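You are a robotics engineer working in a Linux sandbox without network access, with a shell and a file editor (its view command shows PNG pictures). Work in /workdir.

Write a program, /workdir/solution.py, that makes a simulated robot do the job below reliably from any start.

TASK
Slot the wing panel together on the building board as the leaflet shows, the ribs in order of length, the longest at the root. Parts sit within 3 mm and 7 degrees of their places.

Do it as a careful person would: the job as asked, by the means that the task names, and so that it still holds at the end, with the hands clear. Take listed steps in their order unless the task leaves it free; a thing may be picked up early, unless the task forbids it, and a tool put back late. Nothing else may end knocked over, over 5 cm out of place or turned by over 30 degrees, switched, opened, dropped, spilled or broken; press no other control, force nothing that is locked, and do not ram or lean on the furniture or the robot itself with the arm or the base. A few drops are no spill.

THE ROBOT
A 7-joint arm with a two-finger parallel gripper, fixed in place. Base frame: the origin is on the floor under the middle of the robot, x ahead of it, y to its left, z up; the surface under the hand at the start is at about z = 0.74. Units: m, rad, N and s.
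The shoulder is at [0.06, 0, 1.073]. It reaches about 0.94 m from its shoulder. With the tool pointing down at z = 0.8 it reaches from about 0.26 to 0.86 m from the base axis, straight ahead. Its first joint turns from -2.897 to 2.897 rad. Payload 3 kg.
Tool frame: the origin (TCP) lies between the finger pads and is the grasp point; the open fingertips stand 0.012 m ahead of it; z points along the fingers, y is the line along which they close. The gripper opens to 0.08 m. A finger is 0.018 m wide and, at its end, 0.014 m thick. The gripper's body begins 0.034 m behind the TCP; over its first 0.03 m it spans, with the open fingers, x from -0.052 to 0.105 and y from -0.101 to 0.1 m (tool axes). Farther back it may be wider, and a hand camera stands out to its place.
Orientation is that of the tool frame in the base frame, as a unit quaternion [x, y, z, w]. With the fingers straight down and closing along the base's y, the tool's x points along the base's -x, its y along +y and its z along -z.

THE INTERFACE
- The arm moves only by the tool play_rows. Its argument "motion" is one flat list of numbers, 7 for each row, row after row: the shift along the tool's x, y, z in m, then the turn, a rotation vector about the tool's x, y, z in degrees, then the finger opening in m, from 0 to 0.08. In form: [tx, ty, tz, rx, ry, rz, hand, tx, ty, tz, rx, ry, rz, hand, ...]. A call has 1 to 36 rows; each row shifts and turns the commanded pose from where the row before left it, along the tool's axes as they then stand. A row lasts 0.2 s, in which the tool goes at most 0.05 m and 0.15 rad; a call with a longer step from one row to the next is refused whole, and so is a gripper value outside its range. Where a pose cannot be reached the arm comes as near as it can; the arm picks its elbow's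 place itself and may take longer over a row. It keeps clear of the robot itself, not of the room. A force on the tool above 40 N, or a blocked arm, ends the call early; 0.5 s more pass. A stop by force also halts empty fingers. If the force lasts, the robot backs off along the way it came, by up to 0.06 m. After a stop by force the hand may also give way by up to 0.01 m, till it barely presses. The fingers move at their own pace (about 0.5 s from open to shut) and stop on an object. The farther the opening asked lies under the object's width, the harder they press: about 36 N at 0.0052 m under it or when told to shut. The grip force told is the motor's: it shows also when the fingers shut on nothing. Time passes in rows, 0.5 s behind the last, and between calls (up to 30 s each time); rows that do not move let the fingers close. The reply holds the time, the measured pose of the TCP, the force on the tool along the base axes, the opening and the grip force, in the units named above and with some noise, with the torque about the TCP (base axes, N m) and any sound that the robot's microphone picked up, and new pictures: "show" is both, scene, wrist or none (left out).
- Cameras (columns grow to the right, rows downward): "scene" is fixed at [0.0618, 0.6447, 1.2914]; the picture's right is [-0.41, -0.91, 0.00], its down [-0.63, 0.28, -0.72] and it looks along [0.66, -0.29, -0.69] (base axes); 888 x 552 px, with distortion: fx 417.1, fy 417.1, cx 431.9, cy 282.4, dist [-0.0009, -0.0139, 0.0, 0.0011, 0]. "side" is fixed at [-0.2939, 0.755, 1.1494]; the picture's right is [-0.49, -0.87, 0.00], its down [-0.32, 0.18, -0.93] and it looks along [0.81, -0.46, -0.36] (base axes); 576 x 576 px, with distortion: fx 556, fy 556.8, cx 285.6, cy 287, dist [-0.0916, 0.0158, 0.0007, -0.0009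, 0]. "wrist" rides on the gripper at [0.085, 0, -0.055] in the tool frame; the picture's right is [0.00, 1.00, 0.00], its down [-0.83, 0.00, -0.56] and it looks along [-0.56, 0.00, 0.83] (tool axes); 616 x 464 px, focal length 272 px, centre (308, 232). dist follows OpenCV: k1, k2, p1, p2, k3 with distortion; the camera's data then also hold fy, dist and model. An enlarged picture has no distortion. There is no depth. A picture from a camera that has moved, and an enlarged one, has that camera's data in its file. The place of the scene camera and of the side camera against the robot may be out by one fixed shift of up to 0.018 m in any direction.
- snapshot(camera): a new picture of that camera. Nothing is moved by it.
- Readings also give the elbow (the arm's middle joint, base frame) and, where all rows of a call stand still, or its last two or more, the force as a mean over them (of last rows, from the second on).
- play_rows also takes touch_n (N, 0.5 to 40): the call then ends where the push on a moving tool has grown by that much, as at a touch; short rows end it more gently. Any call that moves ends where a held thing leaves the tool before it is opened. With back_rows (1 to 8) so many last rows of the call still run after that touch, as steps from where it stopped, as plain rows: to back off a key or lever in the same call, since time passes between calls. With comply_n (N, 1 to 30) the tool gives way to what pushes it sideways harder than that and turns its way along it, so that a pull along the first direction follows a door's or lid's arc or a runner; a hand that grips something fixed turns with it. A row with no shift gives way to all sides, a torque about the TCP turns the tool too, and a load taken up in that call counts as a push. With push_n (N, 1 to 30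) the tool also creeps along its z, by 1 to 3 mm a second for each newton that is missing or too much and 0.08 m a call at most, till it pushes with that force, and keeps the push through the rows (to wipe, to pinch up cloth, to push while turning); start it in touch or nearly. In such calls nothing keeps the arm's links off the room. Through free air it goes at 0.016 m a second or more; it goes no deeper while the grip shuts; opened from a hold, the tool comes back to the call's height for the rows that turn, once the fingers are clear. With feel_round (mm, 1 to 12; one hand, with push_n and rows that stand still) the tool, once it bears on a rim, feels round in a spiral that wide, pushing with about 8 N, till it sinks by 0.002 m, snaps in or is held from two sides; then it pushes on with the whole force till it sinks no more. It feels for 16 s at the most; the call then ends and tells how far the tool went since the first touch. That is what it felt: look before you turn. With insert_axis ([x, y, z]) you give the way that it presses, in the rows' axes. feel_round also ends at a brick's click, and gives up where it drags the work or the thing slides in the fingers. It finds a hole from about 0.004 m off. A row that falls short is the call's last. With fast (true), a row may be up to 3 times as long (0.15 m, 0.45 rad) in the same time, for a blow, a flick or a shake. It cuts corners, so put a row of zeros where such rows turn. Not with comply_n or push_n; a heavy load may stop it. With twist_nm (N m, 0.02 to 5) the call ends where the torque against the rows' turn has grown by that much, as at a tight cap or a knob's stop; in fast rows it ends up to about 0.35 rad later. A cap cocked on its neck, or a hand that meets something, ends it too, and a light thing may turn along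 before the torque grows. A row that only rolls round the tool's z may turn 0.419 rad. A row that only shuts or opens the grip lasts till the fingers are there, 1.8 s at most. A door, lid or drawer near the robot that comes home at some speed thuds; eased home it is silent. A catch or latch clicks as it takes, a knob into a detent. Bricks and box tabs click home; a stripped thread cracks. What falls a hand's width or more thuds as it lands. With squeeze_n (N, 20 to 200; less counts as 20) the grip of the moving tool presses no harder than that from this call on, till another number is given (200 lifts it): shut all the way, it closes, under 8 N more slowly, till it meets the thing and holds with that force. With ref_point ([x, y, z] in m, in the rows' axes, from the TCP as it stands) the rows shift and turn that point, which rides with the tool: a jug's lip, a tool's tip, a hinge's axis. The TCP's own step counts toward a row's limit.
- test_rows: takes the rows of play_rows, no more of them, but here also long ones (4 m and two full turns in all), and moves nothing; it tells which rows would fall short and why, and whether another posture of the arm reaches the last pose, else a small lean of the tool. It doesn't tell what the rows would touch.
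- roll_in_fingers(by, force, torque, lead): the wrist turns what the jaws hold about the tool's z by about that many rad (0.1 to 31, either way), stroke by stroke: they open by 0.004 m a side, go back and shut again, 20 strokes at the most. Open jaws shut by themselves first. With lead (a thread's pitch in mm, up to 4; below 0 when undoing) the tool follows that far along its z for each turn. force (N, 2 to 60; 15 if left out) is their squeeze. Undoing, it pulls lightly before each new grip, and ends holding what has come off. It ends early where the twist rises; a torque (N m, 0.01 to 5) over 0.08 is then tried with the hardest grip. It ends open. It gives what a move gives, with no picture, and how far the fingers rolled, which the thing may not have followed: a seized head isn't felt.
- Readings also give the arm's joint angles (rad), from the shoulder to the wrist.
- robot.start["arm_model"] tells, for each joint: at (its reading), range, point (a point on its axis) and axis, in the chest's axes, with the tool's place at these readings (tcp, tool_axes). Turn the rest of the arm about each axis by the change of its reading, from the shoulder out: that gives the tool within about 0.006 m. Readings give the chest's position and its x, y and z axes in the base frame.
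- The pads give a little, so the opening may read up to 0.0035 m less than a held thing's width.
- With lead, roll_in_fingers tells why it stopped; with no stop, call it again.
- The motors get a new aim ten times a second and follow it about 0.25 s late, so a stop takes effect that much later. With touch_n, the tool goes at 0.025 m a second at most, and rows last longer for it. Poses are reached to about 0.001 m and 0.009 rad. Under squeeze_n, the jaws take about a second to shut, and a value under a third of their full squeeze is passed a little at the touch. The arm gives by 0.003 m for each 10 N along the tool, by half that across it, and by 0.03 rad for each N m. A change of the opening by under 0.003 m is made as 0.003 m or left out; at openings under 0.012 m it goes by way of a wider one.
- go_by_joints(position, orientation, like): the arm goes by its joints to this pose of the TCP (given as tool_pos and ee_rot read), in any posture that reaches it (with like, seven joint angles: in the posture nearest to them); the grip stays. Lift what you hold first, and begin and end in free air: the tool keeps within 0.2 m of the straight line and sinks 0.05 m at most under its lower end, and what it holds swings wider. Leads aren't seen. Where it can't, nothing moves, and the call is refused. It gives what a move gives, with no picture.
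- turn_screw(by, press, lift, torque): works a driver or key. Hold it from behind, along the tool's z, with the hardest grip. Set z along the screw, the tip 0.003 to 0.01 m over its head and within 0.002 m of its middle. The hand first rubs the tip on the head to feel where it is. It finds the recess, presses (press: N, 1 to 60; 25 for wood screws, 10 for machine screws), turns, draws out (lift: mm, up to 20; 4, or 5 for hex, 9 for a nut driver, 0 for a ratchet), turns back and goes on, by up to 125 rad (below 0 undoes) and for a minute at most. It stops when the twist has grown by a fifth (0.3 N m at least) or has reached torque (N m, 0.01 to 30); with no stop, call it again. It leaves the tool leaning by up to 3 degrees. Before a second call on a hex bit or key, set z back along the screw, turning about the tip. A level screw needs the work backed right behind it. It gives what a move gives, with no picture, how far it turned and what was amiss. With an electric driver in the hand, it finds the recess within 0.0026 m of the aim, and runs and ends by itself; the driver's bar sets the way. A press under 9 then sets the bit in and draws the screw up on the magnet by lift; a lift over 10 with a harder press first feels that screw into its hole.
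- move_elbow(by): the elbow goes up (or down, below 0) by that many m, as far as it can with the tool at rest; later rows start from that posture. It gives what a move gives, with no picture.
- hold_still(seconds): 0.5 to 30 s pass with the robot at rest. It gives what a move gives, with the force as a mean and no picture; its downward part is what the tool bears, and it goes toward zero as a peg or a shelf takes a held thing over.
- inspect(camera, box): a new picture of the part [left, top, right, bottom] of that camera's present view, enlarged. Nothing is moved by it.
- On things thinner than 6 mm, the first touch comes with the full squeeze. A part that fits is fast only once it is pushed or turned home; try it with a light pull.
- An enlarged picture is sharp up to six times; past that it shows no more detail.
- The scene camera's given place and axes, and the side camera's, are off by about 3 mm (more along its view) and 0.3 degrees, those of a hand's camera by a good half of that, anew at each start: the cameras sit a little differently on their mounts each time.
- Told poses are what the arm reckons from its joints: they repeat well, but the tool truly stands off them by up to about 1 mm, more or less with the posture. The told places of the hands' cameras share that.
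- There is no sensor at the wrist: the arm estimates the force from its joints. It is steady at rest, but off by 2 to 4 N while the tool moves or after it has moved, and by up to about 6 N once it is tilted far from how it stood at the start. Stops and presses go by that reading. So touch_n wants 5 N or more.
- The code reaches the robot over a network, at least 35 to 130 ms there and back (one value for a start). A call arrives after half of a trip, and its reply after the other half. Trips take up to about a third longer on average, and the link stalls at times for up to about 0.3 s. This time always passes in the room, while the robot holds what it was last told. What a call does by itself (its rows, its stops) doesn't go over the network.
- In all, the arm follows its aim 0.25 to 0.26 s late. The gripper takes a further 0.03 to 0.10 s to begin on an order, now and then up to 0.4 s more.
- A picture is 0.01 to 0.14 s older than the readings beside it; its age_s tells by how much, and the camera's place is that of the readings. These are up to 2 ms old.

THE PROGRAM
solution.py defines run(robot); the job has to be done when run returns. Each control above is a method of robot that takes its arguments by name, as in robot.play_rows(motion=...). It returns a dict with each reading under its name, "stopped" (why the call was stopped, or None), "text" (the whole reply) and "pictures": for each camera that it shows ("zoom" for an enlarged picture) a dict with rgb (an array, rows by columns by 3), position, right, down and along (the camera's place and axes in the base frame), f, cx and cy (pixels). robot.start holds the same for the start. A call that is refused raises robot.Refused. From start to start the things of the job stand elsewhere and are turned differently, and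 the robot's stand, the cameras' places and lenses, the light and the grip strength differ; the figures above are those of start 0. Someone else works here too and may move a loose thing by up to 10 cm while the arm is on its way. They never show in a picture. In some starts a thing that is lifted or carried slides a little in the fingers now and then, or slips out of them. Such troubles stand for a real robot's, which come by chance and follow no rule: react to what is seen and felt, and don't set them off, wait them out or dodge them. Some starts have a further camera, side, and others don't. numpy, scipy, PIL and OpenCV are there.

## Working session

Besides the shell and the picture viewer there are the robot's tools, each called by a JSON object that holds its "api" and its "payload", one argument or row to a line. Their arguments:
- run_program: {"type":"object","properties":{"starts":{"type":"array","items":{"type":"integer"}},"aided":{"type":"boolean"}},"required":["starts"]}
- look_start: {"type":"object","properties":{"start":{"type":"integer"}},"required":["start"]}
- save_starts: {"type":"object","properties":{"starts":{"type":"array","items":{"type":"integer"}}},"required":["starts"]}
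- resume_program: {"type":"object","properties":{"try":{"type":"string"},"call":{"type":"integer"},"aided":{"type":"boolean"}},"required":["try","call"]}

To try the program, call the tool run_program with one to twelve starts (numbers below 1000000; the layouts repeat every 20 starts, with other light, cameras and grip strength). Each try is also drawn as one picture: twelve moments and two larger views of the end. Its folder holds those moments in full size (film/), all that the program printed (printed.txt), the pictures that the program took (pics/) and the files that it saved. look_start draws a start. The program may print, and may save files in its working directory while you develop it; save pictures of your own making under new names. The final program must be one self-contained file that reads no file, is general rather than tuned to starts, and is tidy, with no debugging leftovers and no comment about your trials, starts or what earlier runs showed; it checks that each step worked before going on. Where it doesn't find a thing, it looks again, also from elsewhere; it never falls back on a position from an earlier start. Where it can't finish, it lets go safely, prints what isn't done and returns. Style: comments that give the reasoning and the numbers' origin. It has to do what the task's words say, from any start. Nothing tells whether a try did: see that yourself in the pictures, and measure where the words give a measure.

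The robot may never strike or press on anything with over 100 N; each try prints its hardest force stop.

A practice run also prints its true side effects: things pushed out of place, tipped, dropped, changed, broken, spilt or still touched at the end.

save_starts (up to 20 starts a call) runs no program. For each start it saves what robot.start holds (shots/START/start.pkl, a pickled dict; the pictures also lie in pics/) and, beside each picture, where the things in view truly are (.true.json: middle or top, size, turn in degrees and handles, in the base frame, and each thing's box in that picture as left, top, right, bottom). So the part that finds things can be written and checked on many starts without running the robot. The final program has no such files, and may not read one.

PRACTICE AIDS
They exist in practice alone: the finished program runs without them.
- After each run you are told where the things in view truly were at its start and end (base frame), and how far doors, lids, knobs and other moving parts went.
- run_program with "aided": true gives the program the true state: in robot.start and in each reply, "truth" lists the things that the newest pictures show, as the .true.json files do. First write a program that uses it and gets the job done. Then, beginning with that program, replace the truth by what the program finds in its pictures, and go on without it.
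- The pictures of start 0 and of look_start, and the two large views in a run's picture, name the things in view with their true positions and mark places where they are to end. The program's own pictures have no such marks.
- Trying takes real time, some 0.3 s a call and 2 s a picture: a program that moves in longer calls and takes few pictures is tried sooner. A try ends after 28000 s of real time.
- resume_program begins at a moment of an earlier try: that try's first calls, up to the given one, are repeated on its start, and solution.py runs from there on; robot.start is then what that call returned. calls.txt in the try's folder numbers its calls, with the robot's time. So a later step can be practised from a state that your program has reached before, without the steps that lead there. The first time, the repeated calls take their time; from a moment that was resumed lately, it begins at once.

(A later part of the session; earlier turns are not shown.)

```bash
cd /workdir && ls && wc -l src/*.py && cat dev/build.sh dev/mkdrop.sh dev/wrap.py
```

```text
dev
pics
runs
shots
solution.py
src
start0
  119 src/a_base.py
  197 src/b_view.py
  302 src/c_shape.py
  128 src/d_arm.py
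  162 src/e_parts.py
  560 src/f_job.py
 1468 total
#!/bin/sh
cd /workdir
if [ "$1" = final ]; then cat src/*.py > solution.py; else cat src/*.py dev/wrap.py $1 > solution.py; fi
python3 -c "import solution" && wc -l solution.py; rm -rf __pycache__
#!/bin/sh
cd /workdir; sed "s/CHOICE/$1/; s/STOPAT/$2/" dev/drop.py > /tmp/drop.py; dev/build.sh /tmp/drop.py


# ---------------------------------------------------------------- dev only: logging
import json, time, traceback
np.set_printoptions(precision=1, suppress=True, linewidth=250)
_F = None; _J = None; _LOG = []; _N = [0]
def note(*a):
    print('%6.1f c%d' % (_J.arm.reply['clock'], _N[0]), *a, file=_F, flush=True)
def n6(m):
    return None if m is None else np.r_[m[:3, 3], angles(m)]
class Spy:
    def __init__(s, r): s.r = r; s.start = r.start; s.Refused = r.Refused
    def __getattr__(s, k):
        f = getattr(s.r, k)
        def g(**kw):
            t = f(**kw); _N[0] += 1; s.truth = t.get('truth') or []
            if t.get('stopped'):
                txt = str(t['stopped']).split(';')[0].replace('the force on the tool changed by as much as was asked', 'touch')
                note('   STOP' if 'touch' not in txt and 'feel_round' not in kw else '   stop', k, txt[:140], apply(inv(_J.arm.board), 1000 * np.array(t['tool_pos'])), np.array(t['force']), 'w%.1f' % (1000 * t['grip_width']))
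            for l in t['text'].split('\n'):
                if 'sound' in l or 'hear' in l or 'short' in l: note('   TEXT', l[:160])
            return t
        return g
_TAG = ['']
def _wrap(cls, name, after):
    f = getattr(cls, name)
    def g(s, *a, **k):
        t = time.process_time(); old = _TAG[0]
        if cls is Job and name in ('survey', 'look_closely', 'look_widely', 'pick', 'calibrate', 'find_leaflet', 'find_board', 'check'):
            _TAG[0] = name + ':' + (a[0].name if a and isinstance(a[0], Part) else '')
        r = f(s, *a, **k); _TAG[0] = old
        after(s, r, time.process_time() - t, *a, **k); return r
    setattr(cls, name, g)
def _pic(s, v, t, box=None):
    _LOG.append(dict(tag=_TAG[0], told=v.told.tolist(), f=v.focal, c=v.centre.tolist(), tool=s.arm.told().tolist(), grip=s.arm.width, at=v.at.tolist(),
                     board=s.arm.board.tolist(), white=s.mount.white.tolist(), truth=s.robot.truth, q=s.arm.reply['joint angles'], call=_N[0]))
_wrap(Job, 'picture', _pic)
_wrap(Mount, 'calibrate', lambda s, r, t, v, b: note('cal', len(v), n6(r[0]), r[1], n6(s.correction), s.white, 't%.1f' % t))
_wrap(Job, 'find_leaflet', lambda s, r, t: note('leaflet', n6(s.leaflet.at), 'shoulder', s.arm.shoulder))
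_wrap(Job, 'survey', lambda s, r, t: note('survey t%.1f' % t, *['\n      %s %s %s' % (q.name, n6(q.at), getattr(q, 'sc', '')) for q in s.parts]))
_wrap(Job, 'best', lambda s, r, t, p, f: setattr(p, 'sc', ['%d%s' % (100 * x[0], '' if x[2] is p else x[2].name[-2:]) for x in sorted(f, key=lambda x: -x[0])[:3]]))
_wrap(Job, 'look_closely', lambda s, r, t, p, again=True: note('close', p.name, r[0] > p.sure, '%d' % (100 * r[0]), n6(r[1]), *getattr(p, 'sc', ''), 'was', n6(p.at), 't%.1f' % t))
_wrap(Job, 'look_widely', lambda s, r, t, p, g, h, y: note('WIDE', p.name, g.corners().mean(0)[:2], h[0], '%d' % (100 * r[0]), 't%.1f' % t))
_wrap(Job, 'stand_up', lambda s, r, t, p: note('STAND', p.name, r))
for _n in ('prop_up', 'topple', 'park', 'draw_out', 'steepen'):
    _wrap(Job, _n, lambda s, r, t, p, *a, _n=_n: note('STAND', _n, p.name, r))
_wrap(Job, 'shove', lambda s, r, t, *a, across: note('  shove', a[0], a[-1]))
_wrap(Job, 'plan', lambda s, r, t, p, g: note('  plan', *((n6(r[0].at @ DOWN), r[0].width, n6(r[1])) if r else (None,)), 't%.1f' % t))
_wrap(Job, 'pick', lambda s, r, t, p, g: note('  pick' if r else '  PICKFAIL', n6(p.at), 'w%.1f' % s.arm.width, s.arm.tool[:3, 3] - (p.at @ g.at)[:3, 3]))
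_wrap(Job, 'seat', lambda s, r, t, tool, *a: note('  seat', s.arm.tool[:3, 3] - tool[:3, 3], np.array(s.arm.reply['force'])))
_wrap(Job, 'check', lambda s, r, t, parts: note('panel' if r else 'CHECKFAIL', [q.name for q in parts if not q.placed]))
import pickle, base64, zlib
_ST = {}
_find = Job.find
def _find2(s, part):
    _ST[_N[0]] = pickle.dumps(dict(arm={k: v for k, v in vars(s.arm).items() if k not in ('robot', 'reply')}, mount=vars(s.mount), leaflet=s.leaflet.at,
                      lens=(s.lens.focal, s.lens.centre), parts=[(q.at, q.dropped, q.placed) for q in s.parts], part=part.name))
    return _find(s, part)
Job.find = _find2
def restore(robot, blob):
    global _J, _F
    _F = open('log.txt', 'w'); st = pickle.loads(base64.b64decode(blob))
    s = _J = Job.__new__(Job); s.robot = Spy(robot); s.arm = Arm.__new__(Arm); vars(s.arm).update(st['arm']); s.arm.robot = s.robot; s.arm.reply = robot.start
    s.mount = Mount(CAMERA); vars(s.mount).update(st['mount']); s.parts = kit(); s.load = np.zeros((0, 3)); s.fixtures = list(GUIDES); s.leaflet = Box(-213, 213, 0, 60, 0, 300, st['leaflet'])
    s.lens = View(dict(rgb=np.zeros((464, 616, 3), np.uint8), f=st['lens'][0], cx=st['lens'][1][0] + .5, cy=st['lens'][1][1] + .5, position=[0, 0, 0], right=[1, 0, 0], down=[0, 1, 0], along=[0, 0, 1]))
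    for q, x in zip(s.parts, st['parts']): q.at, q.dropped, q.placed = x
    return s, next(q for q in s.parts if q.name == st['part'])
def finish():
    note('END cpu %.0f' % time.process_time())
    json.dump(_LOG, open('log.json', 'w')); pickle.dump(_ST, open('states.pkl', 'wb'))
_init = Job.__init__
def _init2(s, robot):
    global _J
    _init(s, robot); _J = s
Job.__init__ = _init2
_run = run
def run(robot):
    global _F
    _F = open('log.txt', 'w')
    try:
        _run(Spy(robot))
    except Exception:
        note(traceback.format_exc()); print(traceback.format_exc()[-200:])
    finish()
```

```bash
cd /workdir && cat src/a_base.py src/b_view.py
```

```text
from itertools import product

import cv2
import numpy as np
from scipy.optimize import least_squares
from scipy.spatial.transform import Rotation

TABLE = -10.0
BOARD_HEIGHT = 750.0


def pose(place=(0, 0, 0), yaw=0.0, pitch=0.0, roll=0.0):
    """A 4 x 4 pose from a place and angles about z, y and x."""
    matrix = np.eye(4)
    matrix[:3, :3] = Rotation.from_euler('ZYX', [yaw, pitch, roll], degrees=True).as_matrix()
    matrix[:3, 3] = place
    return matrix


def angles(matrix):
    """Yaw, pitch and roll of a pose."""
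    return np.degrees([np.arctan2(matrix[1, 0], matrix[0, 0]), np.arctan2(-matrix[2, 0], np.hypot(*matrix[:2, 0])),
                       np.arctan2(matrix[2, 1], matrix[2, 2])])


def nudge(step):
    """A 4 x 4 pose from a shift (mm) and a rotation vector (rad)."""
    matrix = np.eye(4)
    matrix[:3, :3] = Rotation.from_rotvec(step[3:6]).as_matrix()
    matrix[:3, 3] = step[:3]
    return matrix


def shifted(matrix, by):
    matrix = matrix.copy()
    matrix[:3, 3] += by
    return matrix


def raised(matrix, by):
    return shifted(matrix, (0, 0, by))


def apply(matrix, points):
    return np.asarray(points, float) @ matrix[:3, :3].T + matrix[:3, 3]


def alike(one, other):
    """Whether two poses agree within about 4 mm and 6 degrees."""
    return bool((np.abs(one - other) < (0.1, 0.1, 0.1, 4)).all())


def unit(vectors):
    return vectors / np.maximum(np.linalg.norm(vectors, axis=-1, keepdims=True), 1e-9)


def direction(angle):
    return np.array([np.cos(np.radians(angle)), np.sin(np.radians(angle)), 0.0])


def bearing(vector):
    return np.degrees(np.arctan2(vector[1], vector[0]))


def lattice(xs, ys, zs):
    return np.stack(np.meshgrid(xs, ys, zs, indexing='ij'), -1).reshape(-1, 3).astype(float)


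def spaced(low, high, step):
    return np.linspace(low, high, max(2, int(np.ceil((high - low) / step)) + 1))


inv = np.linalg.inv
norm = np.linalg.norm


class Box:
    """An upright or posed box, as an obstacle."""

    def __init__(self, x0, x1, y0, y1, z0, z1, at=None):
        self.limits = (x0, x1, y0, y1, z0, z1)
        self.low, self.high = np.array([x0, y0, z0], float), np.array([x1, y1, z1], float)
        self.at = np.eye(4) if at is None else at

    def placed(self, at):
        return Box(*self.limits, at @ self.at)

    def corners(self):
        return apply(self.at, lattice(*zip(self.low, self.high)))

    def skin(self, step):
        """Points on the faces, at most step apart."""
        points = lattice(*(spaced(a, b, step) for a, b in zip(self.low, self.high)))
        return apply(self.at, points[((points == self.low) | (points == self.high)).any(1)])

    def distance(self, points):
        """Signed distance of each point, negative inside."""
        local = (points - self.at[:3, 3]) @ self.at[:3, :3]
        out = np.maximum(self.low - local, local - self.high)
        return norm(np.maximum(out, 0), axis=-1) + np.minimum(out.max(-1), 0)

    def hides(self, eye, points):
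        """Whether the line of sight from the eye to each point passes through the box."""
        start = (eye - self.at[:3, 3]) @ self.at[:3, :3]
        rays = (points - eye) @ self.at[:3, :3] + 1e-9
        a, b = (self.low - start) / rays, (self.high - start) / rays
        return np.maximum(np.minimum(a, b).max(-1), 0) < np.minimum(np.maximum(a, b).min(-1), 1)


BOARD = Box(-190, 190, -59.5, 139.5, TABLE, 0)
TIP = 12.0
FINGER = 14.8


def finger_boxes(opening):
    """The two fingers in the tool frame: the pad section, then two steps for the flaring stem."""
    steps = ((9, FINGER, -7, TIP), (10, 22, -18, -7), (10, 33, -34, -18))
    return [Box(-half, half, opening / 2, opening / 2 + thick, back, front, pose(yaw=side))
            for side in (0, 180) for half, thick, back, front in steps]


TOE = 14.0


class View:
    """One picture with its camera; self.at is the camera's pose in the board frame."""

    def __init__(self, picture, tool_place=None):
        self.rgb = picture['rgb']
        self.focal = picture['f']
        self.centre = np.array([picture['cx'], picture['cy']]) - 0.5
        self.told = pose(1000 * np.array(picture['position']))
        axes = np.column_stack([picture['right'], picture['down'], picture['along']])
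        self.told[:3, :3] = Rotation.from_matrix(axes).as_matrix()
        self.tool_place = tool_place
        self.at = self.told
        self.blockers = []
        self.colours = self.tensor = self.grain = None

    def prepare(self, white, tool, opening):
        """Works out colours and edges, and notes where the fingers block the view."""
        logs = np.log(np.float32((self.rgb + TOE) / white))
        logs = np.where(self.rgb > 250, logs.max(2, keepdims=True), logs)
        red, green, blue = cv2.split(cv2.GaussianBlur(logs, (0, 0), 0.8))
        self.colours = cv2.merge([red - green, blue - green, green])
        soft = cv2.GaussianBlur(logs, (0, 0), 0.9)
        right, down = (cv2.Scharr(soft, -1, *order, scale=1 / 32) for order in ((1, 0), (0, 1)))
        self.tensor = np.dstack([(right * right).sum(2), (right * down).sum(2), (down * down).sum(2)])
        self.grain = 0.012 + 1.5 * np.sqrt(np.median(self.tensor[::4, ::4, 0] + self.tensor[::4, ::4, 2]))
        self.blockers = [BOARD.placed(pose((0, 0, -1.5))), *(box.placed(tool) for box in finger_boxes(opening))]

    def edge_strength(self, tensor, normal):
        """How much more the colour changes along this picture direction than across it, in grains."""
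        u, v = normal[..., 0], normal[..., 1]
        along = tensor[..., 0] * u * u + 2 * tensor[..., 1] * u * v + tensor[..., 2] * v * v
        return np.sqrt(np.maximum(3 * along - 2 * (tensor[..., 0] + tensor[..., 2]), 0)) / self.grain

    def sees(self, points):
        clear = self.inside(self.project(points))
        for box in self.blockers:
            clear &= ~box.hides(self.place, points)
        return clear

    @property
    def place(self):
        return self.at[:3, 3]

    def project(self, points):
        local = (points - self.place) @ self.at[:3, :3]
        return local[..., :2] / np.maximum(local[..., 2:], 1) * self.focal + self.centre

    def back(self, pixels, height):
        """Where the rays of these pixels meet a level plane."""
        rays = np.c_[(pixels - self.centre) / self.focal, np.ones(len(pixels))] @ self.at[:3, :3].T
        return self.place + rays * ((height - self.place[2]) / rays[:, 2:])

    def inside(self, pixels, border=2):
        return ((pixels >= border) & (pixels < np.array(self.rgb.shape[1::-1]) - 1 - border)).all(-1)


def sample(image, pixels):
    pixels = pixels.astype(np.float32)
    return cv2.remap(image, pixels[..., 0], pixels[..., 1], cv2.INTER_LINEAR)


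RIB_LINES = (-148.6, -99.0, -49.4, 0.2, 49.8, 99.1, 148.8)
PLAN = np.array([(0, x, y) for k, x in enumerate(RIB_LINES) for y in range(-34, 104 - 7 * k, 4)
                 if min(abs(y), abs(y - 36)) > 5]
                + [(1, x, y) for y in (0.6, 35.9, -40.4) for x in range(-110, 110, 5)
                   if abs((x + 25) % 50 - 25) > 6])


def printed_lines(view, reach):
    """The rows of PLAN whose line shows within reach mm of where it is expected, and its pixels there."""
    points = np.c_[PLAN[:, 1:], np.zeros(len(PLAN))]
    across = np.eye(3)[PLAN[:, 0].astype(int)]
    offsets = np.linspace(-reach, reach, 41)
    pixels = view.project(points[:, None] + offsets[:, None] * across[:, None])
    red = sample(view.rgb[..., 0].astype(np.float32), pixels)
    left, right = red[:, :3].mean(1), red[:, -3:].mean(1)
    ink = 1 - red / np.maximum(np.linspace(left, right, 41).T, 1)
    good = view.inside(pixels).all(1) & (np.abs(left - right) < 0.05 * (left + right)) & (ink.max(1) > 0.15)
    ink = np.maximum(ink - 0.3 * ink.max(1, keepdims=True), 0)
    ink /= np.maximum(ink.sum(1, keepdims=True), 1e-9)
    middle = ink @ offsets
    good &= np.sqrt((ink * (offsets - middle[:, None]) ** 2).sum(1)) < 1.2
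    return PLAN[good], view.project(points + middle[:, None] * across)[good]


def line_errors(view, lines, pixels):
    rows, axis = np.arange(len(lines)), lines[:, 0].astype(int)
    return view.back(pixels, 0)[rows, axis] - lines[rows, 1 + axis]


def white_level(views):
    """The colour that the board's paper has in these pictures; where that is clipped, the mat stands in for it."""
    def colour(points):
        seen = [sample(view.rgb, view.project(points[None]))[0, view.sees(points)] for view in views]
        return np.median(np.vstack(seen), axis=0)

    board = colour(lattice((-125, -75, -25, 25, 75, 125), (-25, 18, 75), [0]))
    mat = colour(lattice(np.arange(-180, 181, 15), (-80, 165, 180, 195), [TABLE]))
    return board + TOE if board.max() < 245 else (mat + TOE) / (0.367, 0.523, 0.455)


class Mount:
    """How the hand camera really sits, and with that the pose of each of its pictures."""

    def __init__(self, on_tool):
        self.on_tool = on_tool
        self.correction = np.eye(4)
        self.lean = np.eye(3)
        self.white = np.full(3, 200.0)

    def camera(self, view):
        matrix = np.eye(4)
        matrix[:3, :3] = self.lean @ view.told[:3, :3]
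        matrix[:3, 3] = view.tool_place - matrix[:3, :3] @ inv(self.on_tool)[:3, 3]
        return matrix @ self.correction

    def calibrate(self, views, board):
        """Fits the mount and the board's pose to the printed lines; returns that pose and the rms misfit."""
        spread = np.r_[[3] * 3, [0.005] * 3, [0.0015] * 3, 100, 100, 20, 1,
                       np.tile([0.2] * 3 + [0.0005] * 3, len(views))]

        def place(x):
            self.correction, self.lean = nudge(x[:6]), Rotation.from_rotvec(x[6:9]).as_matrix()
            moved = board @ pose(x[9:12], np.degrees(x[12]))
            for view, own in zip(views, x[13:].reshape(-1, 6)):
                view.at = inv(moved) @ self.camera(view) @ nudge(own)
            return moved

        def errors(x):
            place(x)
            return np.concatenate([line_errors(view, *lines) for view, lines in zip(views, found)])

        x = np.zeros(len(spread))
        for reach in (8, 5, 3):
            place(x)
            found = [printed_lines(view, reach) for view in views]
            x = least_squares(lambda x: np.r_[errors(x) / 0.5, x / spread], x, loss='soft_l1',
                              x_scale=np.minimum(spread, 1), max_nfev=15).x
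        good = np.sum(np.abs(errors(x)) < 0.5)
        self.white = white_level(views)
        return place(x), good


def from_above(view, image, xs, ys, height):
    """A map of the view laid onto a level plane, with x down its rows and y along them."""
    return sample(np.float32(image), view.project(lattice(xs, ys, [height])).reshape(len(xs), len(ys), 2))


def paper(view):
    """Where the picture is white: even the weakest colour is near its brightest."""
    weakest = cv2.blur(view.rgb.min(2), (3, 3))
    return weakest > 0.68 * np.percentile(weakest, 98)


def rough_board(views, shoulder):
    """The pose in the base frame of the best white rectangle of the board's size with green mat round it."""
    xs, ys = np.arange(-500, 1100, 4), np.arange(-1100, 1100, 4)
    white = sum(from_above(view, paper(view), xs, ys, BOARD_HEIGHT) for view in views)
    green = sum(from_above(view, view.rgb[..., 1] > 1.15 * view.rgb[..., 0], xs, ys, BOARD_HEIGHT) for view in views)
    middle, half = (BOARD.low + BOARD.high) / 2, (BOARD.high - BOARD.low) / 2
    around = np.arange(-240, 241, 4)
    best, board = -1, None
    for yaw in range(0, 180, 2):
        outside = (np.abs(apply(pose(yaw=-yaw), lattice(around, around, [0]))) - half)[:, :2].max(1)
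        outside = outside.reshape(len(around), -1)
        inner, ring = np.float32(outside < 0), np.float32((outside > 0) & (outside < 20))
        scores = cv2.filter2D(white, -1, inner / inner.sum()) * cv2.filter2D(green, -1, ring / ring.sum())
        row, column = np.unravel_index(scores.argmax(), scores.shape)
        if scores.max() > best:
            best, board = scores.max(), pose((xs[row], ys[column], BOARD_HEIGHT), yaw)
    if apply(inv(board), shoulder)[1] > 0:
        board = board @ pose(yaw=180)
    return board @ pose((0, -middle[1], 0))


def leaflet_foot(view):
    """The middle and direction of the leaflet's lower edge as a pose, or None. That edge stands on the table,
    so it is where the white begins behind the board."""
    xs, ys = np.arange(-400, 400, 2.0), np.arange(170, 480, 1.0)
    white = cv2.erode(from_above(view, paper(view), xs, ys, TABLE), np.ones((1, 7))) > 0.5
    feet = np.c_[xs, ys[white.argmax(1)] - 3][white.any(1)]
    best = feet[:0]
    for slope in np.arange(-0.4, 0.4, 0.01):
        heights = feet[:, 1] - slope * feet[:, 0]
        near = np.abs(heights - heights[:, None]) < 3
        if len(feet) and near.sum(1).max() > len(best):
            best = feet[near[near.sum(1).argmax()]]
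    if len(best) < 100:
        return None
    slope, height = np.polyfit(*best.T, 1)
    middle = np.percentile(best[:, 0], (2, 98)).mean()
    return pose((middle, height + slope * middle, TABLE), np.degrees(np.arctan(slope)))
```

```bash
cd /workdir && cat src/c_shape.py src/d_arm.py
```

```text
TONES = {
    'cream': ((0.06, -0.19, -1.0), (0.04, -0.115, 0.05), (0.035, 0.045)),
    'brown': ((0.25, -0.29, -1.7), (0.23, -0.12, -0.6), (0.06, 0.07)),
    'red': ((0.6, -0.15, -1.75), (0.67, -0.1, -0.7), (0.1, 0.05)),
    'black': ((0.02, -0.06, -1.8), (-0.01, 0.08, -0.9), (0.07, 0.07)),
    'ply': ((0.18, -0.3, -1.4), (0.095, -0.19, -0.1), (0.045, 0.055)),
    'burnt': ((0.23, -0.17, -1.35), (0.24, -0.17, -0.9), (0.035, 0.04)),
    'navy': ((-0.2, 0.17, -1.85), (-0.05, 0.15, -0.5), (0.11, 0.09)),
    'white': ((0.02, -0.02, -0.4), (0.0, 0.025, 0.15), (0.035, 0.04))}


def likeness(colours, tone):
    shaded, lit, spread = map(np.float32, TONES[tone])
    light = np.clip((colours[..., 2:] - shaded[2]) / (lit[2] - shaded[2]), 0, 1)
    return np.exp(-0.5 * (((colours - shaded - light * (lit - shaded)) / np.float32([*spread, 0.25])) ** 2).sum(-1))


class Shape:
    """A part as samples of its edges and faces. Its x runs along it, y across its thickness, z up."""

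    def __init__(self, *plates, solids=(), label=None):
        edges, spots = [], []
        for plate in plates:
            self.add_plate(edges, spots, *plate)
        spots = [spot for spot in spots if label is None or label.distance(np.array(spot[0])) > 0]
        self.points, self.tangents, self.normals, self.convex, self.weights = map(np.array, zip(*edges))
        self.spots, self.spot_normals, self.spot_tones, self.narrow = map(np.array, zip(*spots))
        self.solids = solids
        low, high = self.points.min(0), self.points.max(0)
        self.box = Box(low[0], high[0], low[1], high[1], low[2], high[2])
        self.middle = (low + high) / 2
        self.radius = norm(high - low) / 2
        self.step = min(np.degrees(2 / self.radius), 10)
        self.crosswise = np.abs(self.tangents[:, 0]) < 0.7
        crosswise_share = self.weights @ self.crosswise / self.weights.sum()
        self.telling = self.weights * np.where(self.crosswise, max(1, 0.25 / crosswise_share), 1)
        self.spot_weights = np.array([1 / np.sum(self.spot_tones == tone) for tone in self.spot_tones])

    @staticmethod
    def add_plate(edges, spots, loops, thickness, face, rim, step):
        """A plate cut to an outline (x, z; anticlockwise) with holes (clockwise)."""
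        across = np.array([0.0, 1, 0])
        for loop in loops:
            corners = np.insert(np.array(loop, float), 1, 0, axis=1)
            runs = np.roll(corners, -1, 0) - corners
            outward = np.cross(across, unit(runs))
            for corner, run, normal, before in zip(corners, runs, outward, np.roll(outward, 1, 0)):
                count = int(np.ceil(norm(run) / (step if norm(run) > 20 else min(step, 4))))
                for point in corner + np.outer((np.arange(count) + 0.5) / count, run):
                    weight = min(norm(run) / count, 4)
                    edges += [(point + side * thickness / 2, unit(run), (normal, side), True, weight)
                              for side in (across, -across)]
                    if norm(run) > 2.5 and loop is loops[0]:
                        spots.append((point, normal, rim, thickness < 6))
                if normal @ before < 0.87 and loop is loops[0]:
                    count = max(2, int(thickness / 2.5))
                    edges += [(corner + y * across, across, (normal, before), run @ before < 0, thickness / count)
                              for y in ((np.arange(count) + 0.5) / count - 0.5) * 0.7 * thickness]
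        outlines = [np.array(loop, np.float32) for loop in loops]
        (x0, z0), (x1, z1) = outlines[0].min(0), outlines[0].max(0)
        for x, _, z in lattice(spaced(x0 + 2, x1 - 2, 2 * step), [0], spaced(z0, z1, 7)[:-1] + min(3, (z1 - z0) / 2)):
            depths = [cv2.pointPolygonTest(outline, (x, z), True) for outline in outlines]
            if min([depths[0]] + [-depth for depth in depths[1:]]) > 1.8:
                spots += [((x, side[1] * thickness / 2, z), side, face, False) for side in (across, -across)]

    def unhidden(self, points, view, at, anywhere):
        eye = apply(inv(at), view.place)
        clear = np.ones(len(points), bool) if anywhere else view.sees(apply(at, points))
        for solid in self.solids:
            clear &= ~solid.hides(eye, points)
        return clear, unit(eye - points)

    def shown_edges(self, view, at, anywhere=False):
        clear, to_eye = self.unhidden(self.points, view, at, anywhere)
        facing = (self.normals * to_eye[:, None]).sum(2) > 0.03
        return clear & np.where(self.convex, facing.any(1), facing.all(1))

    def shown_spots(self, view, at, anywhere=False):
        clear, to_eye = self.unhidden(self.spots, view, at, anywhere)
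        in_shade = self.narrow & (self.spot_normals @ at[2, :3] < 0.5)
        return clear & ~in_shade & ((self.spot_normals * to_eye).sum(1) > 0.3)


def rectangle(x0, x1, z0, z1):
    return [(x0, z0), (x1, z0), (x1, z1), (x0, z1)]


def strip_shape(width, height, tone):
    return Shape(([rectangle(-165, 165, 0, height)], width, tone, tone, 8))


def spar_shape(height, floor, tone):
    outline = [(-165, 0), (165, 0), (165, height)]
    notches = [(x, 1.85, floor) for x in range(-150, 151, 50)] + [(-75, 7.15, 11), (75, 7.15, 11)]
    for x, half, low in sorted(notches, reverse=True):
        side = [(half + 1.3, height), (half, height - 2), (half, low)]
        outline += [(x + dx, z) for dx, z in side] + [(x - dx, z) for dx, z in side[::-1]]
    return Shape(([outline + [(-165, height)]], 3, tone, tone, 8))


def rib_height(x, tail):
    return 27 - 19 * (x / tail) ** 1.7


def rib_shape(tail):
    outline = [(-41.7, 0)]
    for x, depth in ((0, 9.2), (36, 7.2)):
        outline += [(x - 3, 0), (x - 1.85, 1.8), (x - 1.85, depth), (x + 1.85, depth), (x + 1.85, 1.8), (x + 3, 0)]
    outline += [(tail, 0)] + [(x, rib_height(x, tail)) for x in spaced(4.5, tail, 9)[::-1]]
    outline += [(3.35, 25.4), (3.35, 21.2), (-3.35, 21.2), (-3.35, 25.4), (-4.5, 26.8), (-12, 25.6), (-17, 24.2),
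                (-22, 22.3), (-27, 19.6), (-30, 17.2), (-31.7, 14), (-31.7, 4), (-41.7, 4)]
    holes = [(-17, 12.1, 5.4), (18, 13.2, 7.5)]
    holes += [(x, rib_height(x, tail) / 2 - 0.15, 0.27 * rib_height(x, tail)) for x in (51, 68, 85) if x < tail - 10]
    angles = np.radians(np.arange(0, -360, -30))
    rings = [np.c_[x + r * 1.03 * np.cos(angles), z + r * 1.03 * np.sin(angles)] for x, z, r in holes]
    return Shape(([outline, *rings], 3, 'ply', 'burnt', 4))


def servo_shape():
    half = [(14, 0), (14, 10), (21, 10), (21, 12), (14, 12), (14, 24)]
    return Shape(([half + [(-x, z) for x, z in half[::-1]]], 13, 'navy', 'navy', 2.5),
                 ([rectangle(-2, 16, 27.8, 29.6)], 5, 'white', 'white', 2.5),
                 solids=[Box(-13.7, 13.7, -6.2, 6.2, 0.3, 23.7), Box(-20.7, 20.7, -6.2, 6.2, 10.3, 11.7),
                         Box(-1.8, 15.8, -2.3, 2.3, 28, 29.4)],
                 label=Box(-12.5, 12.5, -7, 7, 13, 23.5))


def edge_offsets(view, shape, at, reach):
    """For each shown edge sample: its point, the way across it, how far off the nearest edge in the picture is,
    and how clear that edge is (0 to 1)."""
    shown = shape.shown_edges(view, at)
    points, tangents = apply(at, shape.points[shown]), shape.tangents[shown] @ at[:3, :3].T
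    across = unit(np.cross(tangents, points - view.place))
    if not len(points):
        return shown, points, across, np.zeros(0), np.zeros(0)
    offsets = np.linspace(-2 * reach, 2 * reach, 25)
    normals = unit(view.project(points + tangents) - view.project(points))[:, None, ::-1] * (1, -1)
    tensor = sample(view.tensor, view.project(points[:, None] + offsets[:, None] * across[:, None]))
    strength = view.edge_strength(tensor, normals)
    before, middle, after = strength[:, :-2], strength[:, 1:-1], strength[:, 2:]
    peaks = offsets[1:-1] + (offsets[1] - offsets[0]) / 2 * (after - before) / np.maximum(2 * middle - before - after, 1e-6)
    clarity = np.where((middle > before) & (middle >= after), middle ** 2 / (middle ** 2 + 1), 0)
    best = np.arange(len(points)), np.argmax(clarity * np.exp(-0.5 * (peaks / reach) ** 2), axis=1)
    return shown, points, across, np.where(clarity[best] > 0, peaks[best], 0), clarity[best]


def refine(shape, views, at, spread, reaches=(1.5, 1.2, 1.0, 0.8, 0.6, 0.5, 0.4)):
    """Moves the shape onto the edges in the pictures. spread tells how far it may be from the given pose: along
    its x, y and z (mm) and about them (degrees)."""
    stiffness = 1 / np.r_[spread[:3], np.radians(spread[3:])] ** 2
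    centre = pose(shape.middle)
    moved = np.zeros(6)
    for reach in reaches:
        normal, pull = np.diag(stiffness), -stiffness * moved
        for view in views:
            shown, points, across, offsets, clarity = edge_offsets(view, shape, at, reach)
            weights = shape.weights[shown] * clarity ** 2 * np.exp(-0.5 * (offsets / reach) ** 2) / (0.1 + reach ** 2)
            across = across @ at[:3, :3]
            slopes = np.c_[across, np.cross(shape.points[shown] - shape.middle, across)]
            normal += slopes.T @ (weights[:, None] * slopes)
            pull += slopes.T @ (weights * offsets)
        step = np.linalg.solve(normal, pull)
        moved += step
        at = at @ centre @ nudge(step) @ inv(centre)
    return at


def agreement(shape, views, at, least=0.7):
    """How well edges and colours in the pictures bear out this pose: two shares from 0 to 1."""
    edges, tones = np.array([0, 1e-9]), {}
    for view in views:
        shown, _, _, offsets, clarity = edge_offsets(view, shape, at, 0.5)
        weights = shape.telling[shown]
        due = max(weights.sum(), least * shape.telling @ shape.shown_edges(view, at, anywhere=True))
        edges += weights @ (clarity * np.exp(-0.5 * (offsets / 0.45) ** 2)), due
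        shown = shape.shown_spots(view, at)
        for tone in set(shape.spot_tones[shown]):
            spots = apply(at, shape.spots[shown & (shape.spot_tones == tone)])
            tones.setdefault(tone, []).extend(likeness(sample(view.colours, view.project(spots[None])), tone)[0])
    colours = np.prod([np.mean(seen) ** (1 / len(tones)) for seen in tones.values()]) if tones else 0
    return edges[0] / edges[1], colours


def verdict(edges, colours):
    """One score from both shares: colour counts half, and without it the edges are something else's."""
    return (edges + colours / 2) * np.minimum(1, colours / 0.2)


class Sweep:
    """A view's edge and colour maps, laid onto level planes over an area. Moving a shape about in the area then
    only shifts the maps, so that all its places can be scored at once."""

    CELL = 1.5

    def __init__(self, view, area, half, margin):
        self.view, self.area = view, area
        self.half = np.ceil(np.array(half) / self.CELL).astype(int)
        self.margin = int(margin / self.CELL) + 2
        self.ranges = [self.CELL * np.arange(-n - self.margin, n + self.margin + 1) for n in self.half]
        self.blur = max(0.5, 0.6 * view.focal / norm(view.place - area[:3, 3]))
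        self.maps, self.planes, self.layers = {}, {}, {}

    def map(self, kind):
        """kind is a tone, or the direction of an edge's normal in eighths of a half turn."""
        if kind not in self.maps:
            if kind in TONES:
                image = likeness(self.view.colours, kind)
            else:
                strength = self.view.edge_strength(self.view.tensor, np.float32(direction(22.5 * kind)))
                image = strength ** 2 / (strength ** 2 + 2)
            self.maps[kind] = np.uint8(100 * cv2.GaussianBlur(np.float32(image), (0, 0), self.blur))
        return self.maps[kind]

    def layer(self, level, kind):
        if level not in self.planes:
            points = apply(self.area, lattice(*self.ranges, [level * self.CELL]))
            self.planes[level] = np.float32(self.view.project(points)).reshape(len(self.ranges[0]), -1, 2)
        if (level, kind) not in self.layers:
            self.layers[level, kind] = sample(self.map(kind), self.planes[level])
        return self.layers[level, kind]

    def rate(self, shape, at, total):
        """The verdict on 100 points of the shape's edges and 50 of its faces. total(points, kinds) adds up the
        maps of those kinds at those points."""
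        def some(weights, count):
            return np.searchsorted(np.cumsum(weights), (np.arange(count) + 0.5) / count * weights.sum())

        edges = some(shape.shown_edges(self.view, at, anywhere=True) * shape.telling, 100)
        spots = some(shape.shown_spots(self.view, at, anywhere=True) * shape.spot_weights, 50)
        points = apply(at, shape.points[edges])
        runs = self.view.project(points + shape.tangents[edges] @ at[:3, :3].T) - self.view.project(points)
        kinds = np.rint((bearing(runs.T) + 90) / 22.5).astype(int) % 8
        tones, colours = set(shape.spot_tones[spots].tolist()), 1
        for tone in tones:
            points = shape.spots[spots][shape.spot_tones[spots] == tone]
            colours *= np.float32(total(points, [tone] * len(points))) / (100 * len(points))
        return verdict(np.float32(total(shape.points[edges], kinds.tolist())) / 100 ** 2, colours ** (1 / len(tones)))

    def scores(self, shape, at):
        """The score of the shape at every shift of this pose over the area."""
        def total(points, kinds):
            rows, columns = 2 * self.half + 1
            sums = np.zeros((rows, columns), np.uint16)
            cells = np.rint(apply(inv(self.area) @ at, points) / self.CELL).astype(int) + (self.margin, self.margin, 0)
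            for (row, column, level), kind in zip(cells.tolist(), kinds):
                sums += self.layer(level, kind)[row:row + rows, column:column + columns]
            return sums

        return self.rate(shape, at, total)

    def scores_of(self, shape, at, poses):
        """The scores of the shape at many poses near this one."""
        def total(points, kinds):
            pixels = self.view.project(points @ poses[:, :3, :3].transpose(0, 2, 1) + poses[:, None, :3, 3])
            return sum(sample(self.map(kind), pixels[:, [k == kind for k in kinds]]).sum(1) for kind in set(kinds))

        return self.rate(shape, at, total)


def search(shape, sweeps, starts, count):
    """The best few places for a shape in the sweeps' area. Each start is a pose with the shape's middle over the
    area's middle."""
    best = which = 0
    for index, start in enumerate(starts):
        scores = sum(sweep.scores(shape, start) for sweep in sweeps)
        which = np.where(scores > best, index, which)
        best = np.maximum(best, scores)
    peaks = np.argwhere(best == cv2.dilate(best, np.ones((7, 7))))
    peaks = peaks[np.argsort(-best[tuple(peaks.T)])[:count]]
    area, half = sweeps[0].area, sweeps[0].half
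    return [shifted(starts[which[tuple(peak)]], area[:3, :2] @ (Sweep.CELL * (peak - half))) for peak in peaks]


def attitudes(shape, sweep, starts, count):
    """The best few of the starts, each at its best place, leaving out those that are much like a better one."""
    ranked = []
    for start in starts:
        scores = sweep.scores(shape, start)
        peak = np.array(np.unravel_index(scores.argmax(), scores.shape))
        ranked.append((scores.max(), shifted(start, sweep.area[:3, :2] @ (Sweep.CELL * (peak - sweep.half)))))
    chosen = []
    for _, at in sorted(ranked, key=lambda entry: -entry[0]):
        if len(chosen) < count and all(np.abs(at - other)[:3, :3].max() > 0.4 or norm((at - other)[:2] @ np.r_[shape.middle, 1]) > 15
                                       for other in chosen):
            chosen.append(at)
    return chosen


def in_depth(shape, sweeps, at, eye):
    """The best of the poses that look much like this one from the eye: nearer or farther, with the ends swung
    along the line of sight, and rolled."""
    middle = apply(at, shape.middle)
    ray = unit(middle - eye)
    depth, swing, roll = lattice(np.arange(-24, 25, 2), shape.step * np.arange(-14, 15, 1.4), np.arange(-20, 21, 10)).T
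    turns = (Rotation.from_rotvec(np.outer(swing, unit(np.cross(ray, at[:3, 0]))), degrees=True)
             * Rotation.from_rotvec(np.outer(roll, at[:3, 0]), degrees=True))
    poses = np.tile(at, (len(depth), 1, 1))
    poses[:, :3, :3] = turns.as_matrix() @ at[:3, :3]
    poses[:, :3, 3] = middle + np.outer(depth, ray) - poses[:, :3, :3] @ shape.middle
    return poses[np.argmax(sum(sweep.scores_of(shape, at, poses) for sweep in sweeps))]


DOWN = pose(pitch=180)
HAND = np.vstack([Box(-52, 35, -101, 101, -110, -34).skin(15), Box(35, 110, -25, 25, -80, -34).skin(15),
                  Box(-60, 60, -60, 60, -300, -110).skin(40)])
FINGER_SKIN = np.vstack([box.skin(3.8) for box in finger_boxes(0)[:3]])


def tool_pose(place, heading, pitch=0.0, roll=0.0):
    """The tool with its fingers down and its camera looking towards the heading."""
    return pose(place, heading, pitch, roll) @ DOWN


def finger_points(opening):
    one = FINGER_SKIN + (0, opening / 2, 0)
    return np.vstack([one, one * (1, -1, 1)])


def clearance(points, boxes):
    return min((box.distance(points).min() for box in boxes), default=np.inf)


class Arm:
    """Moves the tool to poses given in the board frame."""

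    def __init__(self, robot):
        self.robot = robot
        self.reply = robot.start
        self.opening = 80.0
        self.board = np.eye(4)
        self.aim = self.told()
        model = robot.start['arm_model']
        points = 1000 * np.array(model['point'])
        self.shoulder_in_base = 1000 * np.array(robot.start['chest position']) + points[1]
        self.span = norm(points[3] - points[1]) + norm(points[5] - points[3])
        to_wrist = (points[5] - 1000 * np.array(model['tcp']))
        axis = np.array(model['axis'][6])
        self.wrist_back = abs(to_wrist @ axis)
        self.wrist_aside = norm(np.cross(to_wrist, axis))

    def told(self):
        matrix = pose(1000 * np.array(self.reply['tool_pos']))
        matrix[:3, :3] = Rotation.from_quat(self.reply['ee_rot']).as_matrix()
        return matrix

    @property
    def tool(self):
        return inv(self.board) @ self.told()

    @property
    def shoulder(self):
        return apply(inv(self.board), self.shoulder_in_base)

    @property
    def width(self):
        return 1000 * self.reply['grip_width']

    def numbers(self, tool):
        """Place, heading, pitch and roll, with the heading on the side that the last joint can reach."""
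        heading, pitch, roll = angles(tool @ DOWN)
        middle = self.easy_heading(tool[:3, 3])
        return np.array([*tool[:3, 3], middle + (heading - middle + 180) % 360 - 180, pitch, roll])

    def easy_heading(self, place):
        return bearing(place - self.shoulder) + 45

    def twist(self, tool):
        return self.numbers(tool)[3] - self.easy_heading(tool[:3, 3])

    def slack(self, tool):
        """How many mm the arm could still stretch at this pose."""
        axis = tool[:3, 2]
        out = tool[:3, 3] - self.wrist_back * axis - self.shoulder
        return self.span - norm(out - self.wrist_aside * unit(out - axis * (out @ axis)))

    def reaches(self, tool, spare=10):
        wrist = tool[:3, 3] - self.wrist_back * tool[:3, 2]
        return self.slack(tool) > spare and abs(self.twist(tool)) < 150 and norm((wrist - self.shoulder)[:2]) > 250

    def play(self, rows, **options):
        for first in range(0, len(rows), 36):
            motion = [float(value) for row in rows[first:first + 36] for value in row]
            self.reply = self.robot.play_rows(motion=motion, **options)
            if self.reply['stopped']:
                return False
        return True

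    def rest(self, count):
        return [[0] * 6 + [self.opening / 1000]] * count

    def path(self, goals, step):
        """Poses from the present aim through the goals, each at most step mm and 7 degrees from the last."""
        poses, start = [], self.numbers(inv(self.board) @ self.aim)
        for goal in map(self.numbers, goals):
            count = int(max(norm(goal[:3] - start[:3]) / step, np.abs(goal[3:] - start[3:]).sum() / 7)) + 1
            poses += [tool_pose(n[:3], *n[3:]) for n in np.linspace(start, goal, count + 1)[1:]]
            start = goal
        return poses

    def go(self, *goals, step=40.0, still=0, **options):
        """Moves through the goals; False if the move was stopped."""
        rows, last = [], inv(self.board) @ self.aim
        for tool in self.path(goals, step):
            move = inv(last) @ tool
            turn = Rotation.from_matrix(move[:3, :3]).as_rotvec(degrees=True)
            rows.append([*move[:3, 3] / 1000, *turn, self.opening / 1000])
            last = tool
        done = self.play(rows + self.rest(still), **options)
        self.aim = self.board @ last
        done = done and norm(self.tool[:3, 3] - last[:3, 3]) < 4
        self.trim(0.4 if done else 1.0)
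        return done

    def trim(self, share):
        error = inv(self.aim) @ self.told()
        self.aim = self.aim @ nudge(share * np.r_[error[:3, 3], Rotation.from_matrix(error[:3, :3]).as_rotvec()])

    def grip(self, opening):
        self.opening = opening
        for _ in range(3):
            if self.play(self.rest(3)):
                return
            self.trim(1.0)

    def raise_elbow(self):
        if abs(self.reply['joint angles'][2]) > 0.25:
            self.reply = self.robot.move_elbow(by=0.2)
            self.trim(1.0)
```

```bash
cd /workdir && cat src/e_parts.py
```

```text
class Grip:
    """A way to hold a part: the fingertips' pose in the part's frame, and the width between the pads."""

    def __init__(self, tips, width, cost, by_edges=False, skew=0, floor_gap=-1.5):
        self.at = tips @ pose((0, 0, -TIP))
        self.approach = pose(yaw=skew) @ self.at
        self.width, self.cost, self.by_edges, self.floor_gap = width, cost, by_edges, floor_gap


PITCHES = (0, -8, 8, -15, 15, -22, -30, -40)


def tips_over(spot, heading, pitch):
    """The fingertips with their lowest corner at the spot's height."""
    return raised(tool_pose(spot, heading, pitch), 9 * abs(np.sin(np.radians(pitch))))


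def face_grips(width, spots, heading=0):
    """Grips at these (x, fingertip height, cost), with the hand either way round and leaning along the pads."""
    return [Grip(tips_over((x, 0, z), heading + flip, pitch), width, cost + abs(pitch) / 8)
            for x, z, cost in spots for flip in (0, 180) for pitch in PITCHES]


def edge_grips(spots):
    """Grips on a 3 mm plate that lies on either face, at these (x, the plate's height there, cost)."""
    return [Grip(pose((x, 0, height / 2), roll=roll) @ tips_over((0, 0, -1.5), flip, pitch), height,
                 cost + abs(pitch) / 8, by_edges=True)
            for x, height, cost in spots for roll in (90, -90) for flip in (0, 180) for pitch in PITCHES[:5]]


def round_grips(width, frame, cost):
    """Grips that close along the frame's y, from every side of that line."""
    return [Grip(frame @ tool_pose((0, 0, 0), flip, pitch) @ pose((0, 0, depth)), width, cost - depth / 2, floor_gap=1)
            for flip in (0, 180) for pitch in range(0, 360, 10) for depth in (5, 3, 1)]


class Part:
    def __init__(self, name, kind, shape, target, grips, yaws=(0,), rolls=(0,)):
        self.name, self.kind, self.shape, self.target, self.grips = name, kind, shape, target, grips
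        self.goals = [target @ pose(yaw=yaw) for yaw in yaws]
        self.rolls = [pose(shape.middle, roll=roll) @ pose(-shape.middle) for roll in rolls]
        self.sure = {'strip': 0.8, 'spar': 0.66, 'rib': 0.75, 'servo': 0.92}[kind]
        self.side = {'rib': 1, 'servo': 0}.get(kind, -1)
        self.family = [self]
        self.at = self.missed_at = None
        self.dropped = self.placed = False

    @property
    def middle(self):
        return apply(self.at, self.shape.middle)

    def right_way_up(self, at):
        return max((at @ roll for roll in self.rolls), key=lambda at: at[2, 2])

    def obstacles(self):
        at = self.target if self.placed else self.at
        return [box.placed(at) for box in self.shape.solids or [self.shape.box]]

    def misfit(self, at):
        """How far this pose is from the part's place: sideways at its middle, in height at its worst corner, in degrees."""
        goal = max(self.goals, key=lambda goal: goal[:3, 0] @ at[:3, 0])
        corners = self.shape.box.corners() * (1, 0, 1)
        errors = apply(at, corners) - apply(goal, corners)
        angle = Rotation.from_matrix((inv(goal) @ at)[:3, :3]).magnitude()
        return np.array([norm(errors.mean(0)[:2]), np.abs(errors[:, 2]).max(), np.degrees(angle)])

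    def seated(self, at, limits):
        return bool((self.misfit(at) < limits).all())


def kit():
    """The parts in the order of the leaflet's steps."""
    along = [(x, abs(x) / 30 + max(0, abs(x) - 75) / 5) for x in (0, 25, -25, 50, -50, 75, -75, 100, -100, 140, -140)]

    def strip(name, shape, place, yaw, tip, rolls):
        grips = face_grips(2 * shape.box.high[1], [(x, tip, cost) for x, cost in along])
        return Part(name, 'strip', shape, pose(place, yaw), grips, (0, 180), rolls)

    def spar(name, shape, place, tip):
        spots = [(x, z, cost + extra) for x, cost in along for z, extra in ((tip, 0), (10.5, 6))]
        grips = face_grips(3, spots) + edge_grips([(x, shape.box.high[2], abs(x) / 30) for x in (25, -25, 0, 100, -100, 135, -135)])
        return Part(name, 'spar', shape, pose(place), grips, (0, 180))

    def rib(k):
        tail = 110.4 - 7.03 * k
        grips = face_grips(3, [(18, 11, 0), (18, 14, 3), (-16, 12, 5), (52, 9, 5)])
        grips += edge_grips([(0, 27, 0), (-14, 26.5, 3)] + [(x, rib_height(x - 9, tail), x / 9) for x in (18, 34, 52)])
        return Part(f'rib {k + 1}', 'rib', rib_shape(tail), pose((50 * k - 150, 0.2, 0), 90), grips)

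    def servo(k):
        grips = face_grips(13, [(0, 13, 0)]) + face_grips(28, [(0, 13, 2), (0, 18, 6)], 90)
        grips += round_grips(42, pose((0, 0, 11), 90), 14) + round_grips(13, pose((0, 0, 14)), 14)
        grips += round_grips(29.6, pose((4, 0, 14.8), roll=90), 20)
        grips += [Grip(tips_over((0, 0, 11), flip, pitch), 13, 25, skew=skew)
                  for skew in (-40, -20, 20, 40) for flip in (0, 180) for pitch in (-30, -40, -48)]
        return Part(f'servo {k + 1}', 'servo', servo_shape(), pose((150 * k - 75, 18, 1), 90), grips)

    ribs = [rib(k) for k in range(7)]
    for part in ribs:
        part.family = ribs
    return [strip('trailing edge', strip_shape(16, 8, 'cream'), (0, 98.8, 0), -8, 0.5, (0, 180)),
            spar('brown spar', spar_shape(19, 9, 'brown'), (0, 0, 0), 5),
            spar('pale spar', spar_shape(15, 7, 'cream'), (0, 35.9, 0), 4),
            *ribs, servo(0), servo(1),
            strip('leading edge', strip_shape(10, 10, 'red'), (0, -36.6, 3.8), 0, 0, (0, 90, 180, 270)),
            strip('carbon spar', strip_shape(6, 6, 'black'), (0, 0.2, 20.8), 0, -0.3, (0, 90, 180, 270))]


def centred(shape, place, yaw, pitch=0.0, roll=0.0):
    return pose(place, yaw, pitch, roll) @ pose(-shape.middle)


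def resting(shape, place, floor, yaw, pitch=0.0, roll=0.0):
    """The shape turned like this, with its middle over the place and its lowest point on the floor."""
    at = centred(shape, (place[0], place[1], 0), yaw, pitch, roll)
    return raised(at, floor - shape.box.placed(at).corners()[:, 2].min())


def fit(shape, views, at):
    """The score and the refined pose; nothing lies in the table."""
    at = refine(shape, views, at, (5, 5, 3, 2, 2, 5))
    points = apply(at, shape.points)
    sunk = points[:, 2].min() < TABLE - 4 or BOARD.distance(points).min() < -3
    return 0 if sunk else verdict(*agreement(shape, views, at)), at


def sightings(part, views, poses):
    """(score, pose, part) wherever the part shows near these poses; of the ribs, the length that fits best."""
    found = []
    for start in poses:
        score, at = fit(part.shape, views, start)
        if score > 0.5 and not any(np.abs(at - seen).max() < 0.5 for _, seen, _ in found):
            rivals = [(*fit(other.shape, views, at), other) for other in part.family if other is not part]
            found.append(max([(score, at, part), *rivals], key=lambda sighting: sighting[0]))
    return found


def standing(part, sweeps, yaws, rolls=(0,)):
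    """Sightings of the part level on the table, a rack or the board, or of a strip with one end off its rack."""
    shape, found = part.shape, []
    rests = [(TABLE, 0), (-3, 0), (0, 0)] + [(TABLE, tilt) for tilt in (-1.7, 1.7) if shape.radius > 100]
    for roll in rolls:
        starts = [resting(shape, sweeps[0].area[:2, 3], floor, yaw, tilt, roll) for yaw in yaws for floor, tilt in rests]
        found += search(shape, sweeps, starts, 6)
    return sightings(part, [sweep.view for sweep in sweeps], found)


def tumbled(part, sweeps, yaws):
    """Sightings of a part that may lie in any way. Each view alone tells where it could be in that picture; both
    together then tell how far off and how slanted."""
    shape, middle = part.shape, sweeps[0].area[:2, 3]
    rolls = (0, 30, -30, 90) if part.kind == 'strip' else range(-120, 121, 30)
    turns = [(pitch * shape.step, roll) for pitch in (0, -6, 6) for roll in rolls]
    turns += [(pitch, 0) for pitch in range(60, 301, 30) if part.kind == 'servo']
    starts = [centred(shape, (*middle, height), yaw, *turn) for yaw in yaws for height in (-3, 18) for turn in turns]
    poses = []
    for sweep in sweeps:
        for at in attitudes(shape, sweep, starts, 16):
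            poses.append(in_depth(shape, sweeps, in_depth(shape, sweeps, at, sweep.view.place), sweep.view.place))
    return sightings(part, [sweep.view for sweep in sweeps], poses)
```

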